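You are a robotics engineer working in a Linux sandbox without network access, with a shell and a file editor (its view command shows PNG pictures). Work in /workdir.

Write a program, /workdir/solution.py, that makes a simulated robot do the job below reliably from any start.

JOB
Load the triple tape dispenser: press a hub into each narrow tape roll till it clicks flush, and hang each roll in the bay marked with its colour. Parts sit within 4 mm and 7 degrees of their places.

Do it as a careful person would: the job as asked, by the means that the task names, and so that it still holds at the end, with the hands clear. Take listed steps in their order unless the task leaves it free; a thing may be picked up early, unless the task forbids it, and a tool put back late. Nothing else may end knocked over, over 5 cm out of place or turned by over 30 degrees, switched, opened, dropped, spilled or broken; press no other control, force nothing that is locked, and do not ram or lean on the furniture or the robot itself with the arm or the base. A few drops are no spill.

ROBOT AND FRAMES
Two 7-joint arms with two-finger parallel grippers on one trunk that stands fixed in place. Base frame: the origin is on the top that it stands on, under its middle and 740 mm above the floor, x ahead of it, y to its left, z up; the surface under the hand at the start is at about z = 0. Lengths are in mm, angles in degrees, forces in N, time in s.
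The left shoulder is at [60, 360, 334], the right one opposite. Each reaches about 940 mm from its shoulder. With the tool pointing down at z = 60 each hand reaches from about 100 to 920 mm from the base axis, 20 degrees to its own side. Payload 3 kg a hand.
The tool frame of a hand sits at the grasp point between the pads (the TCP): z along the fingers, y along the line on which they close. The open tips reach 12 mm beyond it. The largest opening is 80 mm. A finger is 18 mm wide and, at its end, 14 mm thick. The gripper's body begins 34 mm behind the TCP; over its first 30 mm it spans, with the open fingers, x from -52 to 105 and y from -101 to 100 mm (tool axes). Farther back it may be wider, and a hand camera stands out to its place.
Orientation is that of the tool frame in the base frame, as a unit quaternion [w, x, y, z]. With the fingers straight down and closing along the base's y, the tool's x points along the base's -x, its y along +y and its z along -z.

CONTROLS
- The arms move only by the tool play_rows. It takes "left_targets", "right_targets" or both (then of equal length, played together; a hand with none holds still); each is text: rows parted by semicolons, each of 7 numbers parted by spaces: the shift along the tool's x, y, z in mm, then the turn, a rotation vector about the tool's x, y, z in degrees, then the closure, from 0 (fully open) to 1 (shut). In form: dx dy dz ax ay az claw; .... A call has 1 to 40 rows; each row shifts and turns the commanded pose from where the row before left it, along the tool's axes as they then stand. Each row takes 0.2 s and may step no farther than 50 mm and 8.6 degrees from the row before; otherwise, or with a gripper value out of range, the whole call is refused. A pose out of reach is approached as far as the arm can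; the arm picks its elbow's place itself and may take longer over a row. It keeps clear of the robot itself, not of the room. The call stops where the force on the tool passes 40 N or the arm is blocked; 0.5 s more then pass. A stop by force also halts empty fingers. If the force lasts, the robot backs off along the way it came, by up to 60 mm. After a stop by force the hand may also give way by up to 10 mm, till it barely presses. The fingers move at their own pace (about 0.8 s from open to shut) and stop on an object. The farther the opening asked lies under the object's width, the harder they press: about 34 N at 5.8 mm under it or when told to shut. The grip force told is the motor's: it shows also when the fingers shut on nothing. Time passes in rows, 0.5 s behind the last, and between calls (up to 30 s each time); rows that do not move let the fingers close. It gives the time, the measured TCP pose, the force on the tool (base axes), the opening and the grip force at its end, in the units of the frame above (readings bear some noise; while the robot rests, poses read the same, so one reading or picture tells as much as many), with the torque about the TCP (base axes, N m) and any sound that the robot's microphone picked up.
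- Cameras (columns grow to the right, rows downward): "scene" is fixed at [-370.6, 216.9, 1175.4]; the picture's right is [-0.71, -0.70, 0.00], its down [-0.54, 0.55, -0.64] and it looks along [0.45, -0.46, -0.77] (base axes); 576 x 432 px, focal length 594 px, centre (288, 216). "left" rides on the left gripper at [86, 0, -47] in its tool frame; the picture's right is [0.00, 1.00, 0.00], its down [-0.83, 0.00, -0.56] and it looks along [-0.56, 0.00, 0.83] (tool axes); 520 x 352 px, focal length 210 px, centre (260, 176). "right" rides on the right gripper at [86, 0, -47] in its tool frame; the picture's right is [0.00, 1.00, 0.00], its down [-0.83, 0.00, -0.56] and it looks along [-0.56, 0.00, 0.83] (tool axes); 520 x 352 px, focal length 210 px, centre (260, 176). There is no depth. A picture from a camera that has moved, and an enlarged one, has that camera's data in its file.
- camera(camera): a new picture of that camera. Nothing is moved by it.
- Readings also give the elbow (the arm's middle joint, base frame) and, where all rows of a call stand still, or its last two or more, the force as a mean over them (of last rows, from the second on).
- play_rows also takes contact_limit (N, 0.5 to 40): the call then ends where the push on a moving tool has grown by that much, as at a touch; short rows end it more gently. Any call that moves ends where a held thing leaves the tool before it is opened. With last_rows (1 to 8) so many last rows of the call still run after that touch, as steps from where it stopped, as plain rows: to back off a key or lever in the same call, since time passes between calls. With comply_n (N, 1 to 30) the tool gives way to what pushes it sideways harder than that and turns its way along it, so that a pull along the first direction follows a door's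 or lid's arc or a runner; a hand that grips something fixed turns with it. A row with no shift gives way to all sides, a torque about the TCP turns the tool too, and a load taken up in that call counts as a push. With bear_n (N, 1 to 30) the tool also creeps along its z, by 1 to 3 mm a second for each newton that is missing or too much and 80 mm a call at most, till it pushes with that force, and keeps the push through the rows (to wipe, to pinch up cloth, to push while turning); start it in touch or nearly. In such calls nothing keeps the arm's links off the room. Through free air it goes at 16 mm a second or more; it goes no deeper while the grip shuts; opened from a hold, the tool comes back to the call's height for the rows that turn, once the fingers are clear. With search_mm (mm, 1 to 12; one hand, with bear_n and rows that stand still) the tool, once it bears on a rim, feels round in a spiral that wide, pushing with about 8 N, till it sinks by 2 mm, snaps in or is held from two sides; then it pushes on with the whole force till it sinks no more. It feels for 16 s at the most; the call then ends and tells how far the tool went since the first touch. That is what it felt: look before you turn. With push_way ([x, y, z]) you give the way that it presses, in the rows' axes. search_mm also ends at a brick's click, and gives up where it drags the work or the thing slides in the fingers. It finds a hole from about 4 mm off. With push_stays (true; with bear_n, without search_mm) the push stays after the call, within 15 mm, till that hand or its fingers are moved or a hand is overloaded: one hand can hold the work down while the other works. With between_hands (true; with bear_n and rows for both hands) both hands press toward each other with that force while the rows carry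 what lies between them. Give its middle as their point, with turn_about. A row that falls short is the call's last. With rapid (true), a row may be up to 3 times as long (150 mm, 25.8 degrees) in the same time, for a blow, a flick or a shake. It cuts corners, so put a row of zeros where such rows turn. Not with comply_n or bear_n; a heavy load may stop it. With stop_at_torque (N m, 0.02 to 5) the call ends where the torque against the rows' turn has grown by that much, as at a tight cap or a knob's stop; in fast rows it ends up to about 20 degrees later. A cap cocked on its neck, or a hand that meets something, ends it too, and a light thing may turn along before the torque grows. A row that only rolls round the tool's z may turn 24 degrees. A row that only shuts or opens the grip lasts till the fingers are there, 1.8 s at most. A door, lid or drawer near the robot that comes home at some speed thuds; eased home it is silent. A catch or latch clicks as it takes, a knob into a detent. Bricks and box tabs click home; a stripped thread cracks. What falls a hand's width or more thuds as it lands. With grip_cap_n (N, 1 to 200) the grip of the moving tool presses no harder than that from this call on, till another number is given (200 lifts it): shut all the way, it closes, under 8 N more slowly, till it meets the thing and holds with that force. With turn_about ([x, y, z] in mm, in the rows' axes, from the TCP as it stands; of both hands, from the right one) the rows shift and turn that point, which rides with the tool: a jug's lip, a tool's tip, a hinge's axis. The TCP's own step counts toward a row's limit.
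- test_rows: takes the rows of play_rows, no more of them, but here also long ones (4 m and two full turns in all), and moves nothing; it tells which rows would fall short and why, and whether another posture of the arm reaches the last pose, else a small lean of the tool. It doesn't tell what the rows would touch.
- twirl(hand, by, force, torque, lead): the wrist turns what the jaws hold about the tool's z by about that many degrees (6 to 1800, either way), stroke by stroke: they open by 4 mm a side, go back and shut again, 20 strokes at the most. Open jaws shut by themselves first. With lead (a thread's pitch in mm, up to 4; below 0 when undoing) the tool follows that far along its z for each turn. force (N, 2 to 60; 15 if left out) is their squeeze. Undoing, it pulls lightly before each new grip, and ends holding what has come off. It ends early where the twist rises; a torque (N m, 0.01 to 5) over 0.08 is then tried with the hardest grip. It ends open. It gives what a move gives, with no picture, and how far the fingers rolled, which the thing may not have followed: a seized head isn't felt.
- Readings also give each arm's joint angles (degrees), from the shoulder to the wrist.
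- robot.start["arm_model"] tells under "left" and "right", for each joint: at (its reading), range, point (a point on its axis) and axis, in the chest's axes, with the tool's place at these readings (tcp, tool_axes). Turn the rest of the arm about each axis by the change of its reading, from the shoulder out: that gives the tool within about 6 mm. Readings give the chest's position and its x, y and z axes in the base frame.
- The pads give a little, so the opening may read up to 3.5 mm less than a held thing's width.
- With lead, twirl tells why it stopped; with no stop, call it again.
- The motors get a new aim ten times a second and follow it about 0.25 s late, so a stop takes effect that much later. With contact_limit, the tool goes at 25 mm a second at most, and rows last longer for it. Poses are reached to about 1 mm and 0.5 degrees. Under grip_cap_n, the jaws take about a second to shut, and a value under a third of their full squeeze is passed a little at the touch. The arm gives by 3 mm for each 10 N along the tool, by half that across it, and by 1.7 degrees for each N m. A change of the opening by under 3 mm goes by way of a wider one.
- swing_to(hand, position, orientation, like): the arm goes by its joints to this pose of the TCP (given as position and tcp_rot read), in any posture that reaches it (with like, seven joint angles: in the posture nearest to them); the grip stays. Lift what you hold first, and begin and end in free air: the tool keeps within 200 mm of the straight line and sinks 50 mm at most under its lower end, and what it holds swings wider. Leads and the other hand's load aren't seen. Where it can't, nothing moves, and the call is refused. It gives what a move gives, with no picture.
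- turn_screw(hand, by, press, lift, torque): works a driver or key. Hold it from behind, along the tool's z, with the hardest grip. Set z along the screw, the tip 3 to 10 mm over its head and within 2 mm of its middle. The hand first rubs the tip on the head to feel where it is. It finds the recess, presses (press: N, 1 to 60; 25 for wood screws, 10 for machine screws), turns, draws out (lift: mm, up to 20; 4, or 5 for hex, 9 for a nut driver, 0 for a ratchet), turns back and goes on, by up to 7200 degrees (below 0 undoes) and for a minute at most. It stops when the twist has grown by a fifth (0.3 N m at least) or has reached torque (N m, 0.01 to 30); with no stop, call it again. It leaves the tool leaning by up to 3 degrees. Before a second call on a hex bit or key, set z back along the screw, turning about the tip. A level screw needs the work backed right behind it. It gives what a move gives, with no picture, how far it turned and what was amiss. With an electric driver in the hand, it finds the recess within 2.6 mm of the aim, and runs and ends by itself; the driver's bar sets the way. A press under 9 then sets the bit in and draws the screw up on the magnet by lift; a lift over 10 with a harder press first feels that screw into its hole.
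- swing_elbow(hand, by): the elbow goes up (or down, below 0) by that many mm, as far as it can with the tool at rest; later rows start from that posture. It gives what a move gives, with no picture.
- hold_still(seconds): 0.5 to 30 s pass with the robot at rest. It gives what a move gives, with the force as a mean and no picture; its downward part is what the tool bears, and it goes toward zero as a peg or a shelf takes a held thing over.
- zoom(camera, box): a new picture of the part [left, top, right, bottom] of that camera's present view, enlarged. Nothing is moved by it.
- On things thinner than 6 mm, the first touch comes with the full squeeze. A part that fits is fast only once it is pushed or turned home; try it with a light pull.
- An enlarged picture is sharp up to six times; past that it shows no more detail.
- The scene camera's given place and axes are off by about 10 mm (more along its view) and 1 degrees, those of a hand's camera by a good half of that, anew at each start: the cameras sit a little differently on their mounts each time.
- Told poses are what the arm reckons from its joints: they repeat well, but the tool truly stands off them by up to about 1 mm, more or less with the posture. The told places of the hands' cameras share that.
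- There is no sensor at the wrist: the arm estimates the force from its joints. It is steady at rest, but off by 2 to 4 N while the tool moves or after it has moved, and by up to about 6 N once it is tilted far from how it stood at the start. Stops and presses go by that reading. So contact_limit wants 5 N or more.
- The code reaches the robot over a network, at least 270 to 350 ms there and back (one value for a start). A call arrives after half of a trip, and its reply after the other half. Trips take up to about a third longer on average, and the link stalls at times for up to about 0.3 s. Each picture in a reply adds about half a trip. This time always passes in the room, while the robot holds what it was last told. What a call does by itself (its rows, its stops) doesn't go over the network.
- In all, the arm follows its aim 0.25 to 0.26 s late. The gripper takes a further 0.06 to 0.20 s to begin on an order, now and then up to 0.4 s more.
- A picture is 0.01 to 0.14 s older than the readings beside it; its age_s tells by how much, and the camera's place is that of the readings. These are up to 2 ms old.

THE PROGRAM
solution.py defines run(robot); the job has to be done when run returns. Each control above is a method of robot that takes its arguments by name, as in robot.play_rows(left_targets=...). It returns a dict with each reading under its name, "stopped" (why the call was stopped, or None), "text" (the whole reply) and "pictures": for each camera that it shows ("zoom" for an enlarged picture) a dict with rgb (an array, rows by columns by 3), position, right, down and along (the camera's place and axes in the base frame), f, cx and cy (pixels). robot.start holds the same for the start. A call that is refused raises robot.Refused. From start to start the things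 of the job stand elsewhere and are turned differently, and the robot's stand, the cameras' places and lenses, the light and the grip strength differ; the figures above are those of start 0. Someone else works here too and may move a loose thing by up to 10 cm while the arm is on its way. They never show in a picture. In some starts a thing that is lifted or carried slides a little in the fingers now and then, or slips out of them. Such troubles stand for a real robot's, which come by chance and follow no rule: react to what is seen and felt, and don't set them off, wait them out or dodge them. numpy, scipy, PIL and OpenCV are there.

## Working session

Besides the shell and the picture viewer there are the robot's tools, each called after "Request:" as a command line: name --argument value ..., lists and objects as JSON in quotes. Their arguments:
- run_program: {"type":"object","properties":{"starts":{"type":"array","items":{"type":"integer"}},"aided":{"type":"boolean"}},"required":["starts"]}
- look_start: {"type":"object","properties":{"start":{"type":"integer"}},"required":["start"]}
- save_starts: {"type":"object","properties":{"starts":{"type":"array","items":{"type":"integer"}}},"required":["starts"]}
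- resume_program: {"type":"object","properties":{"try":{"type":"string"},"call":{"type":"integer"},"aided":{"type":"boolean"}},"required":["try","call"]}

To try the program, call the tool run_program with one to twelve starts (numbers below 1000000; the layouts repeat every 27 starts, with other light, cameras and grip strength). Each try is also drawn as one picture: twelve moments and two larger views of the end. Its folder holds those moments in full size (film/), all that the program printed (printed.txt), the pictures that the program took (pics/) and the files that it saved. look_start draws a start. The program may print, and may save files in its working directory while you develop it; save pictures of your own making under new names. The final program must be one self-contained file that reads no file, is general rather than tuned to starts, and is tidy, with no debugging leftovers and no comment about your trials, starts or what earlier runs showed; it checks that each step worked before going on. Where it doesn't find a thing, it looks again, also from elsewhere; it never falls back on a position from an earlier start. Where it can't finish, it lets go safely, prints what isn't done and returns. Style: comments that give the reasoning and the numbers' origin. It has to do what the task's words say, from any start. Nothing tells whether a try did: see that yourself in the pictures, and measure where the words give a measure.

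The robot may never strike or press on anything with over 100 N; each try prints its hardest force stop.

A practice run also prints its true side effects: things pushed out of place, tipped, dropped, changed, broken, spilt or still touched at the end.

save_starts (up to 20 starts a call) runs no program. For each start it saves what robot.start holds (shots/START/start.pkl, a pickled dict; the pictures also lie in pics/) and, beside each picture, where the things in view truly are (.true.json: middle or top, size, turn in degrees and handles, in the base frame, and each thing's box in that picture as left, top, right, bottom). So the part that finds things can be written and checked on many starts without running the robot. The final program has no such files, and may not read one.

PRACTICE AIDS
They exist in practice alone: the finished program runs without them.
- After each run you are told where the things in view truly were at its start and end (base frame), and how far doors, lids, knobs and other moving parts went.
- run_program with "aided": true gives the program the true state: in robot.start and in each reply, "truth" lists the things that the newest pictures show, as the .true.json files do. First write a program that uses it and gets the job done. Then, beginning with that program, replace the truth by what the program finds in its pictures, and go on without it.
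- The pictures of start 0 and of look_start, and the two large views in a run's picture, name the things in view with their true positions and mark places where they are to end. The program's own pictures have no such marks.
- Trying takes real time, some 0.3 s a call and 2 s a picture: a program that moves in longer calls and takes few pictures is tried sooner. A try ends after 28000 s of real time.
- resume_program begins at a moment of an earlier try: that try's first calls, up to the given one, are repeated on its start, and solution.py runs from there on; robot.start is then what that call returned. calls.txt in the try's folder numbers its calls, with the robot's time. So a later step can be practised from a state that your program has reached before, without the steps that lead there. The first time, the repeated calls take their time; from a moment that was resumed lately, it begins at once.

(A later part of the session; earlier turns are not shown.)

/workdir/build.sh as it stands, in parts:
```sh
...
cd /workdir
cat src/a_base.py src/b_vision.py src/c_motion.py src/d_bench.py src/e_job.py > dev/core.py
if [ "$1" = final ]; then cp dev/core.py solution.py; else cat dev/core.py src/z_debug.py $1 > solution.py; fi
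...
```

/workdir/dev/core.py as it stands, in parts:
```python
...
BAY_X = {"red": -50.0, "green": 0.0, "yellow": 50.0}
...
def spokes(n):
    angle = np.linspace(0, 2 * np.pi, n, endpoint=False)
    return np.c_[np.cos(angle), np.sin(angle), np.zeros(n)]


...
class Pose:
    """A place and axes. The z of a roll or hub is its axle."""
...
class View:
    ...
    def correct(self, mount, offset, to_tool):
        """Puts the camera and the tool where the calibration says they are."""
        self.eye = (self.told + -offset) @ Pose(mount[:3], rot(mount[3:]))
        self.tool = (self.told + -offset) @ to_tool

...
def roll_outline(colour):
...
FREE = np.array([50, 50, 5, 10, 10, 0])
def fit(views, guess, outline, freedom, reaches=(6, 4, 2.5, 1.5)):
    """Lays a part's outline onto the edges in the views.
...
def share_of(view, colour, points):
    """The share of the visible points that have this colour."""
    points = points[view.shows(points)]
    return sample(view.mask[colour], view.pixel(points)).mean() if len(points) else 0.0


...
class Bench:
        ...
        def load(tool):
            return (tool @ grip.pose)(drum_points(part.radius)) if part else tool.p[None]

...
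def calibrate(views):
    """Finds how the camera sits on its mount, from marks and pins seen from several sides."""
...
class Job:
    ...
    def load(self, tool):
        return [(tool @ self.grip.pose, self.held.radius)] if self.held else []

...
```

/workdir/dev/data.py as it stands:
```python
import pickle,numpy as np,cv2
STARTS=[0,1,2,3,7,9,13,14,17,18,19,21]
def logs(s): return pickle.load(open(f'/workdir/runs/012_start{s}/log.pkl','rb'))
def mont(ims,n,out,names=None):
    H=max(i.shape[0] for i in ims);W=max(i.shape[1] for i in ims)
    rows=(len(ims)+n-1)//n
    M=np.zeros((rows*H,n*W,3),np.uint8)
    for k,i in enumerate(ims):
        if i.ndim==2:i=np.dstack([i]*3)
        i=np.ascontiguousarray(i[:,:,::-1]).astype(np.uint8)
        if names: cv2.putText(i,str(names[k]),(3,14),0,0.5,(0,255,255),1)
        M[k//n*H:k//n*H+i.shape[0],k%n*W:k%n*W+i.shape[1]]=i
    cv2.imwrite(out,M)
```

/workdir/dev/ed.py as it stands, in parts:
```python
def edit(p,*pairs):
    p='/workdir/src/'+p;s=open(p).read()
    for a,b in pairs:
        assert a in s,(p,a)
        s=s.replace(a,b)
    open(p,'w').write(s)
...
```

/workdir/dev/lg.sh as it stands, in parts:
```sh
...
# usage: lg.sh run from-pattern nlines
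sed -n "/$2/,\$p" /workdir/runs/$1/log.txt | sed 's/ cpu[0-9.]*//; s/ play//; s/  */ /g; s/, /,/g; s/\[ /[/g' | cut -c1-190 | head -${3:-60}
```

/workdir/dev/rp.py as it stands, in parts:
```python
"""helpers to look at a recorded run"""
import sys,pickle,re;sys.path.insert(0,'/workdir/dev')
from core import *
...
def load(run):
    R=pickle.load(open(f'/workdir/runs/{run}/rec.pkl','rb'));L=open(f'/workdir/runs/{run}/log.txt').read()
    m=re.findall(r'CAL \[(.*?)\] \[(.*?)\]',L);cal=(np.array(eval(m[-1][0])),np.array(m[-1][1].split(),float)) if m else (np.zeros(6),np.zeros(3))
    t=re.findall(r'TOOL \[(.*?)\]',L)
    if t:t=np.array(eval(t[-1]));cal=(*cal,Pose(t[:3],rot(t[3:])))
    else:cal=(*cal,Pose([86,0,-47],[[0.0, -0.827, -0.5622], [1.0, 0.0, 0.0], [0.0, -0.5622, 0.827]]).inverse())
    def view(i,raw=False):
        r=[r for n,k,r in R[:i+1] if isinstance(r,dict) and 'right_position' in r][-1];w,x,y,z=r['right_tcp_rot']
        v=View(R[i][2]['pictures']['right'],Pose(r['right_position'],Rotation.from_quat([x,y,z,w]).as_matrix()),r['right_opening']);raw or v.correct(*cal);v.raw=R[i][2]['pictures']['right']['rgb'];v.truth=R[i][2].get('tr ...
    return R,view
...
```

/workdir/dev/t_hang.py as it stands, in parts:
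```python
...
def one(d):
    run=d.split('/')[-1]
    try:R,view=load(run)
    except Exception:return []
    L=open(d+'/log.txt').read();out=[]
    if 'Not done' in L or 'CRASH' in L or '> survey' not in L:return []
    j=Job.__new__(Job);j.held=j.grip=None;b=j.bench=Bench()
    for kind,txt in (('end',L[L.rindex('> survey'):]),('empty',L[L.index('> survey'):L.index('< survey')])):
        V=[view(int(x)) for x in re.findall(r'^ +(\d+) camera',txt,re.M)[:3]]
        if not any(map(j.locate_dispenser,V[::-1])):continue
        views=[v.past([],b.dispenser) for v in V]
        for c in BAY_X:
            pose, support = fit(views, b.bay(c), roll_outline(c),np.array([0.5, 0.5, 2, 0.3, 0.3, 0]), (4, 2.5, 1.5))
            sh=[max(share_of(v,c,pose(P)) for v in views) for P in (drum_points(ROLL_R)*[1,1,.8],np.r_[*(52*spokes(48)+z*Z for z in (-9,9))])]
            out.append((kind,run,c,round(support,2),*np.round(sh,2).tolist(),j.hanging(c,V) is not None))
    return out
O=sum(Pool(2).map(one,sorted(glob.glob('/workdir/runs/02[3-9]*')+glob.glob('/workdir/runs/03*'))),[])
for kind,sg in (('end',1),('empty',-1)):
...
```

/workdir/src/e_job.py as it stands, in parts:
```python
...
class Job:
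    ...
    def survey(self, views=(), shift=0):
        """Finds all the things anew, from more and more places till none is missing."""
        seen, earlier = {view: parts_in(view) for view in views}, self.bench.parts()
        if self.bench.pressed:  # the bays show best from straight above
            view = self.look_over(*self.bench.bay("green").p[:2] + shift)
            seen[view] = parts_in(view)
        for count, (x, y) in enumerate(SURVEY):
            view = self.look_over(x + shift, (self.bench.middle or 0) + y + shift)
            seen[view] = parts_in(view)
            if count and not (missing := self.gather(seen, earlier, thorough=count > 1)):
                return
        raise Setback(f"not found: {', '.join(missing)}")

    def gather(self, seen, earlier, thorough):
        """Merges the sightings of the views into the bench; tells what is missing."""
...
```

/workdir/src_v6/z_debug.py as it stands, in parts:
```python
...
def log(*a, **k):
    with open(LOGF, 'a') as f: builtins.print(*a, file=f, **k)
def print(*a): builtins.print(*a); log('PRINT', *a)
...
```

```bash
cd /workdir && export OMP_NUM_THREADS=1 OPENBLAS_NUM_THREADS=1; cat > dev/t_cal2.py <<'E'
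import sys,glob,time;sys.path.insert(0,'/workdir/dev')
import core
from rp import *
from multiprocessing import Pool
_ls=core.least_squares
last=[None]
def ls(f,x,**k):
    r=_ls(f,x,**k)
    if 'loss' in k:last[0]=r
    return r
core.least_squares=ls
def one(d):
    run=d[5:];R,view=load(run);L=open(d+'/log.txt').read()
    I=[int(x) for x in re.findall(r'^ +(\d+) camera',L[:L.index('< survey')],re.M)]
    F=re.findall(r' (\d+) camera\n(?: +TRUE[^\n]*\n)* +fit find 1 outline [^\n]*\n *fit find 1 outline \[P\[([^\]]* 24\. *)\]',L)[:4]
    F=[(view(int(i)),Pose(np.array(p.split(),float))) for i,p in F]
    F=[(v,p,max(BAY_X,key=lambda c:share_of(v,c,p(spokes(12)*48+12*Z)))) for v,p in F]
    out=[];txt=run
    for J in (I[:6],I):
        try:cal=calibrate([view(i,True) for i in J])
        except Setback:out.append(np.nan);continue
        for v,_,_ in F:v.correct(*cal)
        out.append(np.median([fit([v],p,roll_outline(c),FREE,(6,4,2.5,1.5))[0].p[2]-24 for v,p,c in F]))
        txt+=f' | {out[-1]:.1f} n{len(last[0].fun)-6} z{last[0].x[8::3]}'
    return out,txt
O=Pool(2).map(one,sorted(glob.glob('runs/02[89]*')+glob.glob('runs/03*')))
for o,t in O:
    if abs(np.array(o)-.5).max()>.7:print(t)
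A=np.array([o for o,t in O]);print(np.nanmean(A,0).round(2).tolist(),np.nanstd(A,0).round(2).tolist())
E
python dev/t_cal2.py
```

```text
028_start100 | -0.2 n40 z[93.  93.  93.  45.7] | 0.3 n72 z[92.9 92.9 93.  45.  45.5 45.4]
028_start237 | 1.9 n56 z[92.9 92.9 93.  45.1 44.7 42.8] | 1.9 n74 z[92.9 92.9 93.  45.  44.6 42.4]
028_start90 | 2.0 n52 z[93.  93.  92.9 44.6 44.7 44.7] | 2.0 n82 z[92.9 92.9 92.8 44.7 45.  44.9]
028_start93 | 1.6 n51 z[93.1 93.  93.  44.9 44.8] | 1.5 n76 z[93.  92.9 92.9 44.6 45.2 45.4]
029_start148 | 1.2 n66 z[92.8 92.9 93.  41.7 44.1 44.5] | 1.0 n86 z[92.8 92.9 93.  41.8 44.1 44.8]
030_start306 | 1.9 n58 z[93.1 93.1 93.  44.5 44.3 44.5] | 1.8 n88 z[93.  93.  93.1 44.5 44.3 44.5]
031_start135 | 2.4 n42 z[93.2 93.1 93.  42.2 45.3 43.2] | 0.9 n74 z[93.2 93.1 93.  41.4 44.6 42.2]
[0.73, 0.69] [0.55, 0.41]
```

```bash
cd /workdir && python - <<'E'
import sys;sys.path.insert(0,'dev')
from ed import *
edit('e_job.py',('''thorough=count > 1)):
                return
''','''thorough=count > 1)):
                if views:  # the new views widen the calibration's base
                    self.calibration = calibrate(list(seen))
                return
'''))
E
./build.sh
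```

```text
1878 solution.py
```

Request:
run_program --starts '[312,313,314,315,316,317,318,319,320,321,322,323]'

```text
start 312: the program ran to its end; ended at 930 s after 412 calls; force stops 0; side effects: none; picture: runs/032_start312/film.png
truly, at the start (base frame, mm): triple tape dispenser middle [359.0, -373.0, 46.0], turned -99.0 degrees; narrow red tape roll middle [355.0, -672.0, 24.0], turned 6.0 degrees; narrow green tape roll middle [145.0, -720.0, 23.0], turned -91.0 degrees; narrow yellow tape roll middle [205.0, -560.0, 24.0], turned -39.0 degrees; tape hub middle [213.0, -99.0, 24.0], turned 91.0 degrees; tape hub middle [308.0, -152.0, 24.0], turned 91.0 degrees; tape hub middle [214.0, -207.0, 24.0], turned 91.0 degrees; steel roller middle [300.0, 13.0, 23.0], turned 90.0 degrees; steel roller middle [300.0, 75.0, 23.0], turned 90.0 degrees; roller board middle [300.0, 75.0, 7.0], turned -90.0 degrees; rubber roller middle [300.0, 137.0, 23.0], turned 90.0 degrees; tape roll board middle [270.0, -645.0, 6.0], turned -107.0 degrees; thumb nut middle [450.0, 245.0, 8.0], turned 90.0 degrees
truly, at the end (base frame, mm): triple tape dispenser middle [359.0, -373.0, 46.0], turned -99.0 degrees; narrow red tape roll middle [401.0, -330.0, 70.0], turned -9.0 degrees; narrow green tape roll middle [393.0, -379.0, 70.0], turned 170.0 degrees; narrow yellow tape roll middle [386.0, -428.0, 70.0], turned -9.0 degrees; tape hub middle [393.0, -379.0, 70.0], turned -10.0 degrees; tape hub middle [401.0, -330.0, 70.0], turned -9.0 degrees; tape hub middle [386.0, -428.0, 70.0], turned -9.0 degrees; tape loading leaflet middle [590.0, -372.0, 133.0], turned -89.0 degrees; hub board middle [261.0, -153.0, 6.0], turned -89.0 degrees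; steel roller middle [300.0, 13.0, 23.0], turned 90.0 degrees
Setback: the right hand did not get there (stopped in row 9 (right hand): the held thing left the tool; the commanded pose is now the measured one)
Setback: the right hand did not get there (stopped in row 1 (right hand): the held thing left the tool; the commanded pose is now the measured one)
Setback: the right hand did not get there (stopped in row 12 (right hand): the held thing left the tool; the commanded pose is now the measured one)
Setback: the right hand did not get there (stopped in row 17 (right hand): the held thing left the tool; the commanded pose is now the measured one)
Setback: the right hand did not get there (stopped in row 10 (right hand): the held thing left the tool; the commanded pose is now the measured one)
Setback: the right hand did not get there (stopped in row 1 (right hand): the held thing left the tool; the commanded pose is now the measured one)
Setback: the right hand did not get there (stopped in row 1 (right hand): the held thing left the tool; the commanded pose is now the measured one)

start 313: the program ran to its end; ended at 494 s after 214 calls; force stops 0; side effects: none; picture: runs/032_start313/film.png
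truly, at the start (base frame, mm): triple tape dispenser middle [289.0, -376.0, 46.0], turned -83.0 degrees; narrow red tape roll middle [358.0, -706.0, 24.0], turned 57.0 degrees; narrow green tape roll middle [144.0, -753.0, 21.0], turned 128.0 degrees; narrow yellow tape roll middle [226.0, -556.0, 24.0], turned 178.0 degrees; tape hub middle [239.0, -72.0, 24.0], turned 85.0 degrees; tape hub middle [328.0, -133.0, 24.0], turned 85.0 degrees; tape hub middle [230.0, -179.0, 24.0], turned 85.0 degrees; tape loading leaflet middle [553.0, -294.0, 133.0], turned -86.0 degrees; tape roll board middle [271.0, -638.0, 6.0], turned -102.0 degrees; hub board middle [281.0, -129.0, 6.0], turned -95.0 degrees; roller board middle [300.0, 75.0, 7.0], turned -90.0 degrees
truly, at the end (base frame, mm): triple tape dispenser middle [289.0, -376.0, 46.0], turned -83.0 degrees; narrow red tape roll middle [318.0, -322.0, 70.0], turned 7.0 degrees; narrow green tape roll middle [324.0, -371.0, 70.0], turned 8.0 degrees; narrow yellow tape roll middle [330.0, -421.0, 70.0], turned -172.0 degrees; tape hub middle [324.0, -371.0, 70.0], turned -172.0 degrees; tape hub middle [318.0, -322.0, 70.0], turned 7.0 degrees; tape hub middle [330.0, -421.0, 70.0], turned 8.0 degrees; tape loading leaflet middle [553.0, -294.0, 133.0], turned -86.0 degrees; hub board middle [281.0, -129.0, 6.0], turned -95.0 degrees; steel roller middle [300.0, 13.0, 23.0], turned 90.0 degrees

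start 314: the program ran to its end; ended at 545 s after 243 calls; force stops 0; side effects: none; picture: runs/032_start314/film.png
truly, at the start (base frame, mm): triple tape dispenser middle [333.0, -275.0, 46.0], turned -88.0 degrees; narrow red tape roll middle [366.0, -448.0, 24.0], turned 92.0 degrees; narrow green tape roll middle [224.0, -695.0, 19.0], turned -49.0 degrees; narrow yellow tape roll middle [136.0, -540.0, 19.0], turned -166.0 degrees; tape hub middle [341.0, 6.0, 24.0], turned 75.0 degrees; tape hub middle [419.0, -70.0, 24.0], turned 75.0 degrees; tape hub middle [71.0, -174.0, 21.0], turned 60.0 degrees; tape loading leaflet middle [612.0, -234.0, 133.0], turned -89.0 degrees; hub board middle [373.0, -58.0, 6.0], turned -105.0 degrees; steel roller middle [300.0, 113.0, 23.0], turned 90.0 degrees
truly, at the end (base frame, mm): triple tape dispenser middle [333.0, -275.0, 46.0], turned -88.0 degrees; narrow red tape roll middle [365.0, -224.0, 70.0], turned -177.0 degrees; narrow green tape roll middle [367.0, -274.0, 70.0], turned -177.0 degrees; narrow yellow tape roll middle [370.0, -323.0, 70.0], turned -177.0 degrees; tape hub middle [370.0, -323.0, 70.0], turned 3.0 degrees; tape hub middle [365.0, -224.0, 70.0], turned -177.0 degrees; tape hub middle [367.0, -274.0, 70.0], turned -177.0 degrees; hub board middle [373.0, -58.0, 6.0], turned -105.0 degrees; tape loading leaflet middle [612.0, -234.0, 133.0], turned -89.0 degrees; tape roll board middle [290.0, -527.0, 6.0], turned -87.0 degrees; steel roller middle [300.0, 113.0, 23.0], turned 90.0 degrees
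Setback: the green roll has moved
Setback: the green roll has moved

start 315: the program ran to its end; ended at 1096 s after 417 calls; force stops 0; side effects: none; picture: runs/032_start315/film.png
truly, at the start (base frame, mm): triple tape dispenser middle [208.0, 34.0, 46.0], turned 94.0 degrees; narrow red tape roll middle [384.0, -231.0, 24.0], turned 84.0 degrees; narrow green tape roll middle [350.0, -405.0, 22.0], turned 5.0 degrees; narrow yellow tape roll middle [205.0, -195.0, 23.0], turned 47.0 degrees; tape hub middle [201.0, 313.0, 24.0], turned 98.0 degrees; tape hub middle [419.0, 70.0, 21.0], turned 70.0 degrees; tape hub middle [216.0, 206.0, 24.0], turned 98.0 degrees; tape loading leaflet middle [615.0, 28.0, 133.0], turned -90.0 degrees; steel roller middle [300.0, 413.0, 23.0], turned 90.0 degrees
truly, at the end (base frame, mm): triple tape dispenser middle [200.0, -28.0, 46.0], turned 80.0 degrees; narrow red tape roll middle [157.0, -71.0, 70.0], turned -10.0 degrees; narrow yellow tape roll middle [272.0, -190.0, 24.0], turned 77.0 degrees; tape hub middle [272.0, -190.0, 24.0], turned 93.0 degrees; tape hub middle [157.0, -71.0, 70.0], turned -10.0 degrees; tape roll board middle [327.0, -263.0, 6.0], turned -95.0 degrees
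Setback: the dispenser has been moved
Setback: the right hand did not get there (stopped in row 1 (right hand): the held thing left the tool; the commanded pose is now the measured one)
Setback: the elbow would touch the wall
Setback: the right hand did not get there (stopped in row 13 (right hand): the held thing left the tool; the commanded pose is now the measured one)
Setback: not found: the green roll
Setback: not found: the green roll
Setback: not found: the green roll
Setback: not found: the green roll
Setback: not found: the green roll
Setback: not found: the green roll
Setback: not found: the green roll
Setback: not found: the green roll
Not done: no roll hangs in these bays: green, yellow

start 316: the program ran to its end; ended at 434 s after 200 calls; force stops 0; side effects: none; picture: runs/032_start316/film.png
truly, at the start (base frame, mm): triple tape dispenser middle [345.0, 78.0, 46.0], turned 89.0 degrees; narrow red tape roll middle [431.0, -201.0, 24.0], turned -5.0 degrees; narrow green tape roll middle [184.0, -243.0, 21.0], turned 43.0 degrees; narrow yellow tape roll middle [271.0, -87.0, 24.0], turned -171.0 degrees; tape hub middle [288.0, 332.0, 24.0], turned 95.0 degrees; tape hub middle [387.0, 287.0, 24.0], turned 95.0 degrees; tape hub middle [298.0, 225.0, 24.0], turned 95.0 degrees; tape loading leaflet middle [609.0, 94.0, 133.0], turned -94.0 degrees; tape roll board middle [331.0, -158.0, 6.0], turned -91.0 degrees; steel roller middle [300.0, 463.0, 23.0], turned 90.0 degrees; steel roller middle [300.0, 525.0, 23.0], turned 90.0 degrees; roller board middle [300.0, 525.0, 7.0], turned -90.0 degrees; rubber roller middle [300.0, 587.0, 23.0], turned 90.0 degrees; hub board middle [340.0, 283.0, 6.0], turned -85.0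 degrees; thumb nut middle [450.0, 695.0, 8.0], turned 90.0 degrees
truly, at the end (base frame, mm): triple tape dispenser middle [345.0, 78.0, 46.0], turned 89.0 degrees; narrow red tape roll middle [310.0, 29.0, 70.0], turned -1.0 degrees; narrow green tape roll middle [311.0, 79.0, 70.0], turned -1.0 degrees; narrow yellow tape roll middle [312.0, 128.0, 70.0], turned -1.0 degrees; tape hub middle [310.0, 29.0, 70.0], turned -1.0 degrees; tape hub middle [312.0, 128.0, 70.0], turned 179.0 degrees; tape hub middle [311.0, 79.0, 70.0], turned 179.0 degrees; hub board middle [340.0, 283.0, 6.0], turned -85.0 degrees; tape loading leaflet middle [609.0, 94.0, 133.0], turned -94.0 degrees; tape roll board middle [331.0, -158.0, 6.0], turned -91.0 degrees; steel roller middle [300.0, 463.0, 23.0], turned 90.0 degrees

start 317: the program ran to its end; ended at 457 s after 203 calls; force stops 0; side effects: none; picture: runs/032_start317/film.png
truly, at the start (base frame, mm): triple tape dispenser middle [328.0, 49.0, 46.0], turned -89.0 degrees; narrow red tape roll middle [365.0, -188.0, 24.0], turned 98.0 degrees; narrow green tape roll middle [247.0, -367.0, 20.0], turned -41.0 degrees; narrow yellow tape roll middle [149.0, -131.0, 21.0], turned -65.0 degrees; tape hub middle [308.0, 315.0, 24.0], turned 84.0 degrees; tape hub middle [396.0, 251.0, 24.0], turned 84.0 degrees; tape hub middle [296.0, 208.0, 24.0], turned 84.0 degrees; tape loading leaflet middle [593.0, 74.0, 133.0], turned -92.0 degrees; hub board middle [349.0, 256.0, 6.0], turned -96.0 degrees; steel roller middle [300.0, 413.0, 23.0], turned 90.0 degrees; steel roller middle [300.0, 475.0, 23.0], turned 90.0 degrees; roller board middle [300.0, 475.0, 7.0], turned -90.0 degrees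; rubber roller middle [300.0, 537.0, 23.0], turned 90.0 degrees; tape roll board middle [304.0, -197.0, 6.0], turned -82.0 degrees
truly, at the end (base frame, mm): triple tape dispenser middle [328.0, 49.0, 46.0], turned -89.0 degrees; narrow red tape roll middle [362.0, 100.0, 70.0], turned -179.0 degrees; narrow green tape roll middle [362.0, 49.0, 70.0], turned 1.0 degrees; narrow yellow tape roll middle [363.0, -2.0, 70.0], turned 180.0 degrees; tape hub middle [363.0, -2.0, 70.0], turned 180.0 degrees; tape hub middle [362.0, 100.0, 70.0], turned -179.0 degrees; tape hub middle [362.0, 49.0, 70.0], turned -179.0 degrees; tape loading leaflet middle [593.0, 74.0, 133.0], turned -92.0 degrees; hub board middle [349.0, 256.0, 6.0], turned -96.0 degrees; steel roller middle [300.0, 413.0, 23.0], turned 90.0 degrees; tape roll board middle [304.0, -197.0, 6.0], turned -82.0 degrees

start 318: the program ran to its end; ended at 646 s after 285 calls; force stops 0; side effects: none; picture: runs/032_start318/film.png
truly, at the start (base frame, mm): triple tape dispenser middle [312.0, -431.0, 46.0], turned 88.0 degrees; narrow red tape roll middle [331.0, -795.0, 24.0], turned -17.0 degrees; narrow green tape roll middle [149.0, -759.0, 24.0], turned -13.0 degrees; tape hub middle [145.0, -130.0, 21.0], turned -109.0 degrees; tape hub middle [368.0, -228.0, 24.0], turned 77.0 degrees; tape hub middle [264.0, -259.0, 24.0], turned 77.0 degrees; tape loading leaflet middle [556.0, -488.0, 133.0], turned -90.0 degrees; tape roll board middle [252.0, -687.0, 6.0], turned -105.0 degrees; hub board middle [322.0, -217.0, 6.0], turned -103.0 degrees; steel roller middle [250.0, -37.0, 23.0], turned 90.0 degrees; steel roller middle [250.0, 25.0, 23.0], turned 90.0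 degrees; roller board middle [250.0, 25.0, 7.0], turned -90.0 degrees; rubber roller middle [250.0, 87.0, 23.0], turned 90.0 degrees; roller track leaflet middle [564.0, 330.0, 133.0], turned -90.0 degrees
truly, at the end (base frame, mm): triple tape dispenser middle [312.0, -431.0, 46.0], turned 88.0 degrees; narrow red tape roll middle [275.0, -480.0, 70.0], turned 178.0 degrees; narrow green tape roll middle [278.0, -429.0, 70.0], turned 178.0 degrees; narrow yellow tape roll middle [279.0, -380.0, 70.0], turned 179.0 degrees; tape hub middle [278.0, -429.0, 70.0], turned 178.0 degrees; tape hub middle [275.0, -480.0, 70.0], turned -2.0 degrees; tape hub middle [279.0, -380.0, 70.0], turned -1.0 degrees; tape loading leaflet middle [556.0, -488.0, 133.0], turned -90.0 degrees; hub board middle [322.0, -217.0, 6.0], turned -103.0 degrees
Setback: the right hand did not get there (stopped in row 5 (right hand): the held thing left the tool; the commanded pose is now the measured one)
Setback: the red roll has moved
Setback: the right hand did not get there (stopped in row 8 (right hand): the held thing left the tool; the commanded pose is now the measured one)

start 319: the program ran to its end; ended at 561 s after 232 calls; force stops 0; side effects: none; picture: runs/032_start319/film.png
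truly, at the start (base frame, mm): triple tape dispenser middle [291.0, -370.0, 46.0], turned -95.0 degrees; narrow red tape roll middle [299.0, -633.0, 24.0], turned 99.0 degrees; narrow green tape roll middle [258.0, -794.0, 21.0], turned -113.0 degrees; narrow yellow tape roll middle [159.0, -607.0, 24.0], turned 87.0 degrees; tape hub middle [227.0, -97.0, 24.0], turned 95.0 degrees; tape hub middle [459.0, -188.0, 21.0], turned -174.0 degrees; tape hub middle [237.0, -205.0, 24.0], turned 95.0 degrees; tape roll board middle [238.0, -643.0, 6.0], turned -81.0 degrees; tape loading leaflet middle [614.0, -370.0, 133.0], turned -90.0 degrees; steel roller middle [300.0, 13.0, 23.0], turned 90.0 degrees; steel roller middle [300.0, 75.0, 23.0], turned 90.0 degrees; roller board middle [300.0, 75.0, 7.0], turned -90.0 degrees; rubber roller middle [300.0, 137.0, 23.0], turned 90.0 degrees
truly, at the end (base frame, mm): triple tape dispenser middle [291.0, -370.0, 46.0], turned -95.0 degrees; narrow red tape roll middle [331.0, -323.0, 70.0], turned -5.0 degrees; narrow green tape roll middle [327.0, -373.0, 70.0], turned 175.0 degrees; narrow yellow tape roll middle [321.0, -423.0, 70.0], turned 175.0 degrees; tape hub middle [327.0, -373.0, 70.0], turned 175.0 degrees; tape hub middle [331.0, -323.0, 70.0], turned 175.0 degrees; tape hub middle [321.0, -423.0, 70.0], turned -5.0 degrees; hub board middle [279.0, -146.0, 6.0], turned -85.0 degrees; tape loading leaflet middle [614.0, -370.0, 133.0], turned -90.0 degrees; steel roller middle [300.0, 13.0, 23.0], turned 90.0 degrees
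Setback: the green roll has moved
Setback: the green roll has moved

start 320: the program ran to its end; ended at 579 s after 248 calls; force stops 0; side effects: none; picture: runs/032_start320/film.png
truly, at the start (base frame, mm): triple tape dispenser middle [296.0, -351.0, 46.0], turned -91.0 degrees; narrow red tape roll middle [347.0, -647.0, 24.0], turned -101.0 degrees; narrow green tape roll middle [158.0, -725.0, 22.0], turned 71.0 degrees; narrow yellow tape roll middle [122.0, -529.0, 23.0], turned 105.0 degrees; tape hub middle [218.0, -74.0, 24.0], turned 91.0 degrees; tape hub middle [313.0, -126.0, 24.0], turned 91.0 degrees; tape hub middle [220.0, -182.0, 24.0], turned 91.0 degrees; tape loading leaflet middle [546.0, -262.0, 133.0], turned -85.0 degrees; tape roll board middle [245.0, -587.0, 6.0], turned -93.0 degrees; steel roller middle [300.0, 13.0, 23.0], turned 90.0 degrees; hub board middle [266.0, -127.0, 6.0], turned -89.0 degrees; steel roller middle [300.0, 75.0, 23.0], turned 90.0 degrees; roller board middle [300.0, 75.0, 7.0], turned -90.0 degrees; rubber roller middle [300.0, 137.0, 23.0], turned 90.0 degrees
truly, at the end (base frame, mm): triple tape dispenser middle [323.0, -319.0, 46.0], turned -91.0 degrees; narrow red tape roll middle [359.0, -270.0, 70.0], turned -1.0 degrees; narrow green tape roll middle [358.0, -319.0, 70.0], turned 179.0 degrees; narrow yellow tape roll middle [357.0, -371.0, 70.0], turned 179.0 degrees; tape hub middle [358.0, -319.0, 70.0], turned -1.0 degrees; tape hub middle [359.0, -270.0, 70.0], turned 179.0 degrees; tape hub middle [357.0, -371.0, 70.0], turned 179.0 degrees; tape loading leaflet middle [546.0, -262.0, 133.0], turned -85.0 degrees; hub board middle [266.0, -127.0, 6.0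], turned -89.0 degrees; steel roller middle [300.0, 13.0, 23.0], turned 90.0 degrees; tape roll board middle [245.0, -587.0, 6.0], turned -93.0 degrees
Setback: the dispenser has been moved
Setback: the right hand did not get there (stopped in row 9 (right hand): the held thing left the tool; the commanded pose is now the measured one)

start 321: the program ran to its end; ended at 1294 s after 424 calls; force stops 0; side effects: none; picture: runs/032_start321/film.png
truly, at the start (base frame, mm): triple tape dispenser middle [291.0, -322.0, 46.0], turned -99.0 degrees; narrow red tape roll middle [361.0, -585.0, 24.0], turned 60.0 degrees; tape hub middle [245.0, -52.0, 24.0], turned 85.0 degrees; tape hub middle [335.0, -114.0, 24.0], turned 85.0 degrees; tape hub middle [237.0, -160.0, 24.0], turned 85.0 degrees; tape loading leaflet middle [543.0, -265.0, 133.0], turned -86.0 degrees; tape roll board middle [270.0, -605.0, 6.0], turned -82.0 degrees; hub board middle [288.0, -110.0, 6.0], turned -95.0 degrees
truly, at the end (base frame, mm): triple tape dispenser middle [291.0, -322.0, 46.0], turned -99.0 degrees; narrow red tape roll middle [333.0, -279.0, 70.0], turned 171.0 degrees; narrow green tape roll middle [539.0, -902.0, 54.0], turned 19.0 degrees; narrow yellow tape roll middle [318.0, -376.0, 70.0], turned -9.0 degrees; tape hub middle [539.0, -902.0, 54.0], turned 19.0 degrees; tape hub middle [333.0, -279.0, 70.0], turned 171.0 degrees; tape hub middle [318.0, -376.0, 70.0], turned 171.0 degrees; tape roll board middle [270.0, -605.0, 6.0], turned -82.0 degrees
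Setback: the right hand did not get there (stopped in row 5 (right hand): the held thing left the tool; the commanded pose is now the measured one)
Setback: the right hand did not get there (stopped in row 25 (right hand): the held thing left the tool; the commanded pose is now the measured one)
Setback: the hand cannot get at the parts that are left
Setback: the hand cannot get at the parts that are left
Setback: the hand cannot get at the parts that are left
Setback: the hand cannot get at the parts that are left
Setback: the hand cannot get at the parts that are left
Setback: the hand cannot get at the parts that are left
Setback: the hand cannot get at the parts that are left
Setback: the hand cannot get at the parts that are left
Setback: the hand cannot get at the parts that are left
Not done: no roll hangs in these bays: green

start 322: the program ran to its end; ended at 565 s after 252 calls; force stops 0; side effects: none; picture: runs/032_start322/film.png
truly, at the start (base frame, mm): triple tape dispenser middle [318.0, 32.0, 46.0], turned -87.0 degrees; narrow red tape roll middle [403.0, -305.0, 24.0], turned -32.0 degrees; narrow green tape roll middle [220.0, -288.0, 24.0], turned -29.0 degrees; narrow yellow tape roll middle [298.0, -147.0, 24.0], turned 173.0 degrees; tape hub middle [249.0, 292.0, 24.0], turned 85.0 degrees; tape hub middle [338.0, 229.0, 24.0], turned 85.0 degrees; tape hub middle [239.0, 184.0, 24.0], turned 85.0 degrees; tape loading leaflet middle [615.0, 24.0, 133.0], turned -91.0 degrees; steel roller middle [300.0, 413.0, 23.0], turned 90.0 degrees; steel roller middle [300.0, 475.0, 23.0], turned 90.0 degrees; thumb nut middle [450.0, 645.0, 8.0], turned 90.0 degrees; roller board middle [300.0, 475.0, 7.0], turned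 -90.0 degrees; rubber roller middle [300.0, 537.0, 23.0], turned 90.0 degrees; tape roll board middle [335.0, -232.0, 6.0], turned -107.0 degrees; hub board middle [291.0, 234.0, 6.0], turned -95.0 degrees
truly, at the end (base frame, mm): triple tape dispenser middle [318.0, 32.0, 46.0], turned -87.0 degrees; narrow red tape roll middle [430.0, -259.0, 65.0], turned -113.0 degrees; narrow green tape roll middle [353.0, 33.0, 70.0], turned 3.0 degrees; narrow yellow tape roll middle [356.0, -17.0, 70.0], turned 2.0 degrees; tape hub middle [356.0, -17.0, 70.0], turned -178.0 degrees; tape hub middle [430.0, -259.0, 65.0], turned 67.0 degrees; tape hub middle [353.0, 33.0, 70.0], turned -177.0 degrees; tape roll board middle [335.0, -232.0, 6.0], turned -107.0 degrees; tape loading leaflet middle [622.0, 24.0, 133.0], turned -91.0 degrees
Setback: the right hand did not get there (stopped in row 1 (right hand): the held thing left the tool; the commanded pose is now the measured one)
Setback: the right hand did not get there (stopped in row 14 (right hand): the held thing left the tool; the commanded pose is now the measured one)
Setback: the right hand did not get there (stopped in row 3 (right hand): the arm was blocked (hand on something outside); the commanded pose is now the measured one)
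Setback: the right hand did not get there (stopped in row 3 (right hand): the arm was blocked; the commanded pose is now the measured one)
Setback: the right hand did not get there (stopped in row 2 (right hand): the arm was blocked (hand on something outside); the commanded pose is now the measured one)
Setback: the right hand did not get there (stopped in row 2 (right hand): the arm was blocked (hand on something outside); the commanded pose is now the measured one)
Setback: the right hand did not get there (stopped in row 2 (right hand): the arm was blocked (hand on something outside); the commanded pose is now the measured one)
Setback: the right hand did not get there (stopped in row 2 (right hand): the arm was blocked (hand on something outside); the commanded pose is now the measured one)
Setback: the right hand did not get there (stopped in row 2 (right hand): the arm was blocked (hand on something outside); the commanded pose is now the measured one)
Setback: the right hand did not get there (stopped in row 2 (right hand): the arm was blocked (hand on something outside); the commanded pose is now the measured one)
Setback: the right hand did not get there (stopped in row 2 (right hand): the arm was blocked (hand on something outside); the commanded pose is now the measured one)
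Not done: no roll hangs in these bays: red

start 323: the program ran to its end; ended at 559 s after 258 calls; force stops 0; side effects: none; picture: runs/032_start323/film.png
truly, at the start (base frame, mm): triple tape dispenser middle [323.0, 33.0, 46.0], turned -90.0 degrees; narrow red tape roll middle [348.0, -341.0, 24.0], turned -13.0 degrees; narrow green tape roll middle [218.0, -303.0, 24.0], turned -4.0 degrees; narrow yellow tape roll middle [251.0, -147.0, 24.0], turned 173.0 degrees; tape hub middle [339.0, 297.0, 24.0], turned 87.0 degrees; tape hub middle [430.0, 239.0, 24.0], turned 87.0 degrees; tape hub middle [334.0, 189.0, 24.0], turned 87.0 degrees; tape loading leaflet middle [604.0, 40.0, 133.0], turned -88.0 degrees; hub board middle [383.0, 241.0, 6.0], turned -93.0 degrees; steel roller middle [300.0, 413.0, 23.0], turned 90.0 degrees; roller board middle [300.0, 475.0, 7.0], turned -90.0 degrees; thumb nut middle [450.0, 645.0, 8.0], turned 90.0 degrees; tape roll board middle [328.0, -252.0, 6.0], turned -99.0 degrees
truly, at the end (base frame, mm): triple tape dispenser middle [323.0, 33.0, 46.0], turned -90.0 degrees; narrow red tape roll middle [358.0, 82.0, 70.0], turned 180.0 degrees; narrow green tape roll middle [358.0, 32.0, 70.0], turned -180.0 degrees; narrow yellow tape roll middle [357.0, -17.0, 70.0], turned 0.0 degrees; tape hub middle [357.0, -17.0, 70.0], turned 180.0 degrees; tape hub middle [358.0, 82.0, 70.0], turned 180.0 degrees; tape hub middle [358.0, 32.0, 70.0], turned 0.0 degrees; hub board middle [383.0, 241.0, 6.0], turned -93.0 degrees; tape loading leaflet middle [604.0, 40.0, 133.0], turned -88.0 degrees; steel roller middle [300.0, 413.0, 23.0], turned 90.0 degrees
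Setback: the right hand did not get there (stopped in row 12 (right hand): the held thing left the tool; the commanded pose is now the measured one)
Setback: the right hand did not get there (stopped in row 16 (right hand): the held thing left the tool; the commanded pose is now the measured one)
```

```bash
cd /workdir; F='s/ cpu[0-9.]*//; s/ play//; s/  */ /g; s/, /,/g; s/\[ /[/g; s/stopped in row//; s/(right hand)//'; n=$(grep -n "PRINT.*blocked" runs/032_start322/log.txt | head -1 | cut -d: -f1); sed -n "$((n-14)),$((n+12))p" runs/032_start322/log.txt | grep -v "camera$\|fit search\|fit hanging" | sed "$F" | cut -c1-250; echo; n=$(grep -n "PRINT.*elbow" runs/032_start315/log.txt | head -1 | cut -d: -f1); sed -n "$((n-12)),$((n+85))p" runs/032_start315/log.txt | grep -v "camera$\|fit \|gather\|^> search" | sed "$F" | cut -c1-200
```

```text
 fit grasp 1 outline [P[479.5 -2.2 24.1]t12.4,1.00]
 220 feel r t511.4 [474.6,-3.1,49.8] F [-2,-1,2] op 27.7 q [36,37,7,107,-13,59,37] 
 221 jaws r t512.9 [474.9,-3.1,50.2] F [4,-2,2] op 8.4 q [36,37,7,108,-13,59,37] 
< grasp red[479.5 -2.3 24.2]t12.4 = None grip P[-11.8 6.8 22.6]t32.5
 222 go r t514.7 [477.8,3.0,98.7] F [0,-2,-2] op 8.6 q [36,32,7,107,-12,65,36] 
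> put P[428.4 -264.9 66. ]t90.0
 223 go r t521.1 [464.8,-278.8,109.8] F [1,2,-3] op 8.6 q [-4,32,7,114,15,90,-130] 
> check_grip V
 fit check_grip 1 outline [P[441. -265. 102.6]t77.1,0.89]
< check_grip = None grip P[-10.3 0.6 26.5]t22.0
 225 feel r t525.0 [454.3,-275.5,68.2] F [0,3,-2] op 8.6 q [-4,45,9,103,11,100,-133] [" 11 : the force on the tool changed by as much as was asked; the commanded pose now lies on the row's line,as far along as "]
 226 jaws r t526.5 [454.2,-275.6,68.3] F [0,2,-2] op 27.5 q [-4,45,9,103,11,100,-134] 
 227 go r t528.9 [469.6,-287.0,71.3] F [1,2,-1] op 27.5 q [-5,47,9,99,10,103,-134] ['the right wrist leant on something,up to 44 N',' 3 : the arm was blocked (hand on something outside); the commanded pose is now the measured one']
PRINT Setback: the right hand did not get there ( 3 : the arm was blocked (hand on something outside); the commanded pose is now the measured one)
> let_go
 228 g hold r t530.7 [469.3,-287.2,71.2] F [-1,2,-2] op 27.5 q [-5,47,9,99,10,103,-134] 
 229 jaws r t532.0 [469.3,-287.2,71.1] F [-1,3,-2] op 35.7 q [-5,47,9,99,10,103,-134] 
 230 go r t533.5 [480.1,-289.7,90.0] F [1,2,-2] op 35.7 q [-5,47,9,97,10,107,-133] ['the right wrist leant on something,up to 35 N',' 3 : the arm was blocked; the commanded pose is now the measured one']
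PRINT Setback: the right hand did not get there ( 3 : the arm was blocked; the commanded pose is now the measured one)
> let_go
 231 g hold r t535.4 [480.1,-289.7,90.1] F [1,1,-2] op 35.7 q [-5,47,9,97,10,107,-133] ['the right wrist leant on something,up to 8 N']
 232 jaws r t536.6 [480.1,-289.7,90.1] F [1,1,-2] op 43.7 q [-5,47,9,97,10,107,-133] ['the right wrist leant on something,up to 8 N']
 233 go r t537.7 [480.0,-289.8,91.0] F [2,2,-2] op 43.7 q [-5,47,9,97,10,107,-133] ['the right wrist leant on something,up to 38 N',' 2 : the arm was blocked (hand on something outside); the commanded pose is now the measured one']
PRINT Setback: the right hand did not get there ( 2 : the arm was blocked (hand on something outside); the commanded pose is now the measured one)
> let_go
 234 g hold r t539.6 [480.0,-289.8,91.0] F [2,2,-2] op 43.7 q [-5,47,9,97,10,107,-133] ['the right wrist leant on something,up to 8 N']

 168 feel r t404.5 [414.9,-280.9,116.6] F [-1,-2,1] op 50.0 q [42,-4,-30,163,-6,20,-51] 
 169 jaws r t406.4 [415.0,-280.9,116.8] F [-1,-2,1] op 23.8 q [42,-4,-30,163,-7,20,-50] 
< grasp red[415. -281.3 66. ]t90.0 = None grip P[0.1 0.1 50.8]t89.7
 170 go r t408.3 [414.5,-282.2,166.3] F [0,-1,-2] op 23.8 q [38,-15,-28,162,-14,32,-45] 
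> hang red[415. -281.3 66. ]t90.0
 171 go r t412.4 [317.5,-163.3,269.1] F [0,-1,-1] op 23.8 q [36,-32,-3,158,7,61,41] 
 173 go r t416.2 [172.4,-54.6,230.6] F [1,-2,0] op 23.8 q [53,-30,13,163,22,51,60] 
 174 travel swin r t417.6 [172.4,-54.3,230.7] F [0,-1,-1] op 23.8 q [64,-30,2,164,15,50,66] 
PRINT Setback: the elbow would touch the wall
> let_go
 175 g hold r t419.4 [172.4,-54.4,230.8] F [0,-1,-1] op 23.8 q [64,-30,2,164,15,50,66] 
 176 go r t425.3 [403.7,-228.3,204.2] F [0,-1,0] op 23.8 q [46,-20,-27,159,-16,42,-23] 
 177 travel swin r t427.1 [403.4,-228.5,204.2] F [0,-1,-1] op 23.8 q [21,-18,0,159,-2,40,-33] 
 178 go r t428.8 [415.5,-280.7,166.4] F [1,-2,-1] op 23.8 q [20,-13,-8,162,-4,31,-53] 
 179 feel r t432.1 [415.0,-281.5,119.1] F [0,0,1] op 23.8 q [20,-4,-8,163,-3,21,-53] [" 11 : the force on the tool changed by as much as was asked; the commanded pose now lies on the row's line,as far
 180 jaws r t433.4 [415.0,-281.6,119.0] F [0,-1,1] op 30.8 q [20,-4,-8,163,-3,21,-53] 
 181 go r t435.0 [414.2,-280.7,169.2] F [0,0,0] op 30.8 q [19,-14,-7,162,-4,31,-52] 
< let_go = None grip None
> survey [] -20
 182 go r t439.1 [146.1,-40.7,318.8] F [0,-1,0] op 30.8 q [43,-20,30,137,6,91,-8] 
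 183 jaws r t440.8 [146.5,-40.7,318.7] F [0,-2,1] op 79.9 q [43,-20,30,137,6,91,-8] 
 185 go r t444.9 [309.5,-254.1,319.2] F [0,-1,1] op 79.9 q [17,-29,5,147,2,92,-2] 
 187 go r t449.6 [319.4,76.6,317.2] F [0,-2,0] op 79.9 q [36,15,26,101,-5,96,4] 
 189 go r t455.6 [243.8,169.8,320.4] F [0,-1,1] op 79.9 q [39,9,24,111,26,72,62] 
< search the red roll = P[429.1 -252.4 66. ]t90.0 grip None
< survey = None grip None
 BENCH [red[429.1 -252.4 66. ]t90.0,green[260. -329.4 24. ]t0.0,yellow[272. -191.1 24. ]t0.0] P[200.1 -28.1 -0. ]t0.0 P[326.6 -263.9 0. ]t0.0 P[521.7 27.6 0. ]t0.0 {'yellow','red','green'}
> grasp red[429.1 -252.4 66. ]t90.0 P[0. 0. 51.3]t90.0
 191 jaws r t461.6 [243.4,169.8,320.4] F [0,-1,0] op 50.0 q [39,9,24,111,26,72,62] 
 192 go r t466.2 [447.7,-205.7,242.9] F [1,-1,-1] op 50.0 q [18,-7,8,138,-13,64,-34] 
 194 go r t468.4 [441.6,-219.0,161.2] F [2,-2,2] op 50.0 q [17,1,8,144,-18,51,-30] 
 196 feel r t472.4 [434.9,-235.0,113.9] F [0,-2,0] op 50.0 q [16,6,6,147,-22,43,-27] 
 197 jaws r t473.9 [435.3,-235.1,114.2] F [0,-2,1] op 23.8 q [16,6,6,147,-22,43,-27] 
< grasp red[428.2 -251.2 66. ]t90.0 = None grip P[0.2 0.6 51.3]t89.8
 198 go r t475.5 [437.0,-229.3,163.2] F [0,-1,-1] op 23.8 q [16,-1,7,146,-18,51,-31] 
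> hang red[428.2 -251.2 66. ]t90.0
 199 go r t480.9 [232.6,-46.5,261.2] F [0,-1,-1] op 23.8 q [58,-26,-1,156,11,55,-119] 
 201 go r t483.7 [181.9,-56.3,228.9] F [0,-1,0] op 23.8 q [62,-26,-2,162,22,54,-124] 
 202 travel swin r t484.9 [182.2,-56.1,228.9] F [0,-1,0] op 23.8 q [60,-26,0,161,23,54,-125] 
 203 go r t485.9 [174.1,-74.3,227.9] F [0,-2,0] op 23.8 q [60,-30,-1,165,23,55,-125] 
> check_grip V
< check_grip = None grip P[0.7 -0. 50.6]t89.8
 205 feel r t492.1 [174.1,-74.4,119.0] F [0,-1,-1] op 23.8 q [66,-10,-2,167,36,33,-138] 
 206 jaws r t493.5 [174.1,-74.3,119.1] F [0,-1,1] op 30.8 q [66,-10,-2,167,36,33,-138] 
 207 go r t495.0 [191.1,-78.0,166.5] F [-1,-2,0] op 30.8 q [61,-19,-2,166,26,43,-132] 
< hang red[157.5 -71.3 71.9]t90.0 = None grip None
> grasp green[260. -329.4 24. ]t0.0 P[-14.5 0. 14.5]t45.0
 209 jaws r t499.8 [191.0,-77.9,166.4] F [0,-1,0] op 27.8 q [61,-19,-2,166,26,43,-132] 
 210 go r t507.6 [329.6,-341.6,150.2] F [0,-2,1] op 27.8 q [-9,1,8,149,7,75,5] 
 212 go r t509.8 [270.3,-330.5,89.5] F [-1,-1,2] op 27.8 q [-7,4,9,159,9,61,4] 
 214 feel r t513.6 [260.5,-329.5,45.1] F [0,-1,1] op 27.8 q [-7,13,9,160,9,52,4] 
 215 jaws r t514.9 [260.5,-329.5,45.2] F [0,-2,1] op 8.6 q [-7,13,9,160,9,52,4] 
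< grasp green[260. -328.7 24. ]t0.0 = None grip P[-14.4 0.7 15.5]t44.6
 216 go r t516.8 [270.4,-331.5,91.0] F [0,-1,-1] op 8.6 q [-7,4,9,160,9,61,4] 
> put P[422.1 -283.9 66. ]t90.0
 217 go r t522.8 [452.2,-295.1,111.4] F [-1,0,-1] op 8.6 q [18,22,-17,126,23,78,-171] 
> check_grip V
```

```bash
cd /workdir && F='s/ cpu[0-9.]*//; s/ play//; s/  */ /g; s/, /,/g; s/\[ /[/g; s/stopped in row//; s/(right hand)//; s/; the commanded.*//; s/ F \[[^]]*\]//'; for r in 315 321 322; do echo == $r; n=$(grep -n "PRINT.*left the tool" runs/032_start$r/log.txt | tail -1 | cut -d: -f1); sed -n "$((n-6)),$((n-1))p" runs/032_start$r/log.txt | grep -v "camera$\|fit " | sed "$F" | cut -c1-180; grep BENCH runs/032_start$r/log.txt | tail -1 | sed "$F"; done; cat dev/slips.py; python - <<'E'
import cv2,glob,numpy as np
ims=[]
for r in (315,321,322):
    im=cv2.imread(f'/workdir/runs/032_start{r}/film.png');ims.append(im[400:] if r==315 else im[600:])
cv2.imwrite('/tmp/a.png',np.vstack(ims))
E
```

```text
== 315
 227 feel r t541.5 [422.6,-283.2,117.3] op 49.7 q [6,-3,6,162,2,21,-57] 
 228 jaws r t543.5 [422.5,-283.2,117.4] op 23.8 q [6,-3,6,162,2,21,-57] 
< grasp green[422.2 -283.3 66. ]t90.0 = None grip P[0.4 0.2 51.4]t89.9
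 229 go r t545.3 [422.6,-284.0,167.0] op 23.8 q [6,-12,6,161,3,31,-58] 
> hang green[422.2 -283.3 66. ]t90.0
 230 go r t549.0 [376.3,-159.8,264.6] op 0.0 q [23,-26,9,155,5,51,-78] ['heard: thud',' 13 : the held thing left the tool
 BENCH [red[429.1 -252.4 66. ]t90.0,green[260. -329.4 24. ]t0.0,yellow[272. -191.1 24. ]t0.0] P[200.1 -28.1 -0. ]t0.0 P[326.6 -263.9 0. ]t0.0 P[521.7 27.6 0. ]t0.0 {'yellow','red','green'}
== 321
 187 feel r t439.8 [245.0,-710.0,116.4] op 49.6 q [-81,1,19,157,-1,22,74] 
 188 jaws r t441.7 [245.0,-709.9,116.4] op 23.8 q [-81,1,19,157,-1,22,74] 
< grasp green[245.3 -709.7 66. ]t90.0 = None grip P[0.4 -0. 50.4]t89.9
 189 go r t444.4 [244.3,-710.8,166.5] op 23.8 q [-80,-8,18,157,5,31,70] 
> hang green[245.3 -709.7 66. ]t90.0
 190 go r t450.3 [369.2,-384.5,260.3] op 0.0 q [-36,-32,27,156,21,70,12] [' 25 : the held thing left the tool
 BENCH [red[333.6 -278.5 70.5]t89.5,green[539.7 -903.6 54. ]t90.0,yellow[318.7 -376.6 70.4]t89.9] P[291. -322.2 0. ]t0.0 P[270.2 -605.9 0. ]t0.0 P[450.4 -272.6 0. ]t0.0 {'yellow','red','green'}
== 322
 138 feel r t323.2 [428.5,-263.5,117.3] op 49.8 q [11,-1,3,160,1,22,-54] 
 139 jaws r t325.2 [428.4,-263.5,117.4] op 23.7 q [11,-1,3,160,1,22,-54] 
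< grasp red[427.6 -264. 66. ]t90.0 = None grip P[0.9 0.3 51.4]t89.7
 140 go r t327.1 [427.5,-263.6,167.8] op 23.7 q [12,-11,3,159,2,32,-54] 
> hang red[427.6 -264. 66. ]t90.0
 141 go r t330.9 [422.0,-85.6,265.9] op 0.0 q [17,-12,20,142,5,49,0] ['heard: thud',' 14 : the held thing left the tool
 BENCH [red[479.4 -2.6 24.1]t11.7,green[257.6 -281.6 24. ]t0.0,yellow[298.4 -147.2 24. ]t0.0] P[318.9 31.4 0. ]t0.0 P[335.4 -232.2 0. ]t0.0 P[526.3 25.2 0. ]t0.0 {'green','yellow','red'}
import glob,re,sys
for d in sorted(glob.glob('/workdir/runs/0[1-9]*_start*')):
    if d.split('/')[-1][:3] in ('025','026') or int(d.split('/')[-1][:3])<int(sys.argv[1]): continue
    try:L=open(d+'/log.txt').read().split('\n')
    except: continue
    g=None;step=None;slip=None;prev=None
    for l in L:
        if l.startswith('< grasp'): g=l;step='lift';slip=None
        if l.startswith(('> put','> press','> hang')) and not slip: step=l.split()[1]
        if l.startswith(('< put','< press','< hang')): g=None
        m=re.match(r'   (\d+) (\w+) \w+ r t([\d.]+) cpu\S+ (\[.*?\]) F .*? op ([\d.-]+)',l)
        if m and g and not slip and float(m.group(5))<3: slip=(m.group(1),m.group(2),prev,m.group(4),step)
        if m:prev=m.group(4)
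        if 'BENCH' in l and slip:
            name=re.match(r'< grasp (\w+)',g).group(1)
            print(d.split('/')[-1],re.sub(' +',' ',g[8:].split(' =')[0]),'grip',g.split('t')[-1],*slip,'->',re.sub(' +',' ',' '.join(re.findall(name+r'\[.*?\]t[\d.]+',l))));slip=g=None
```

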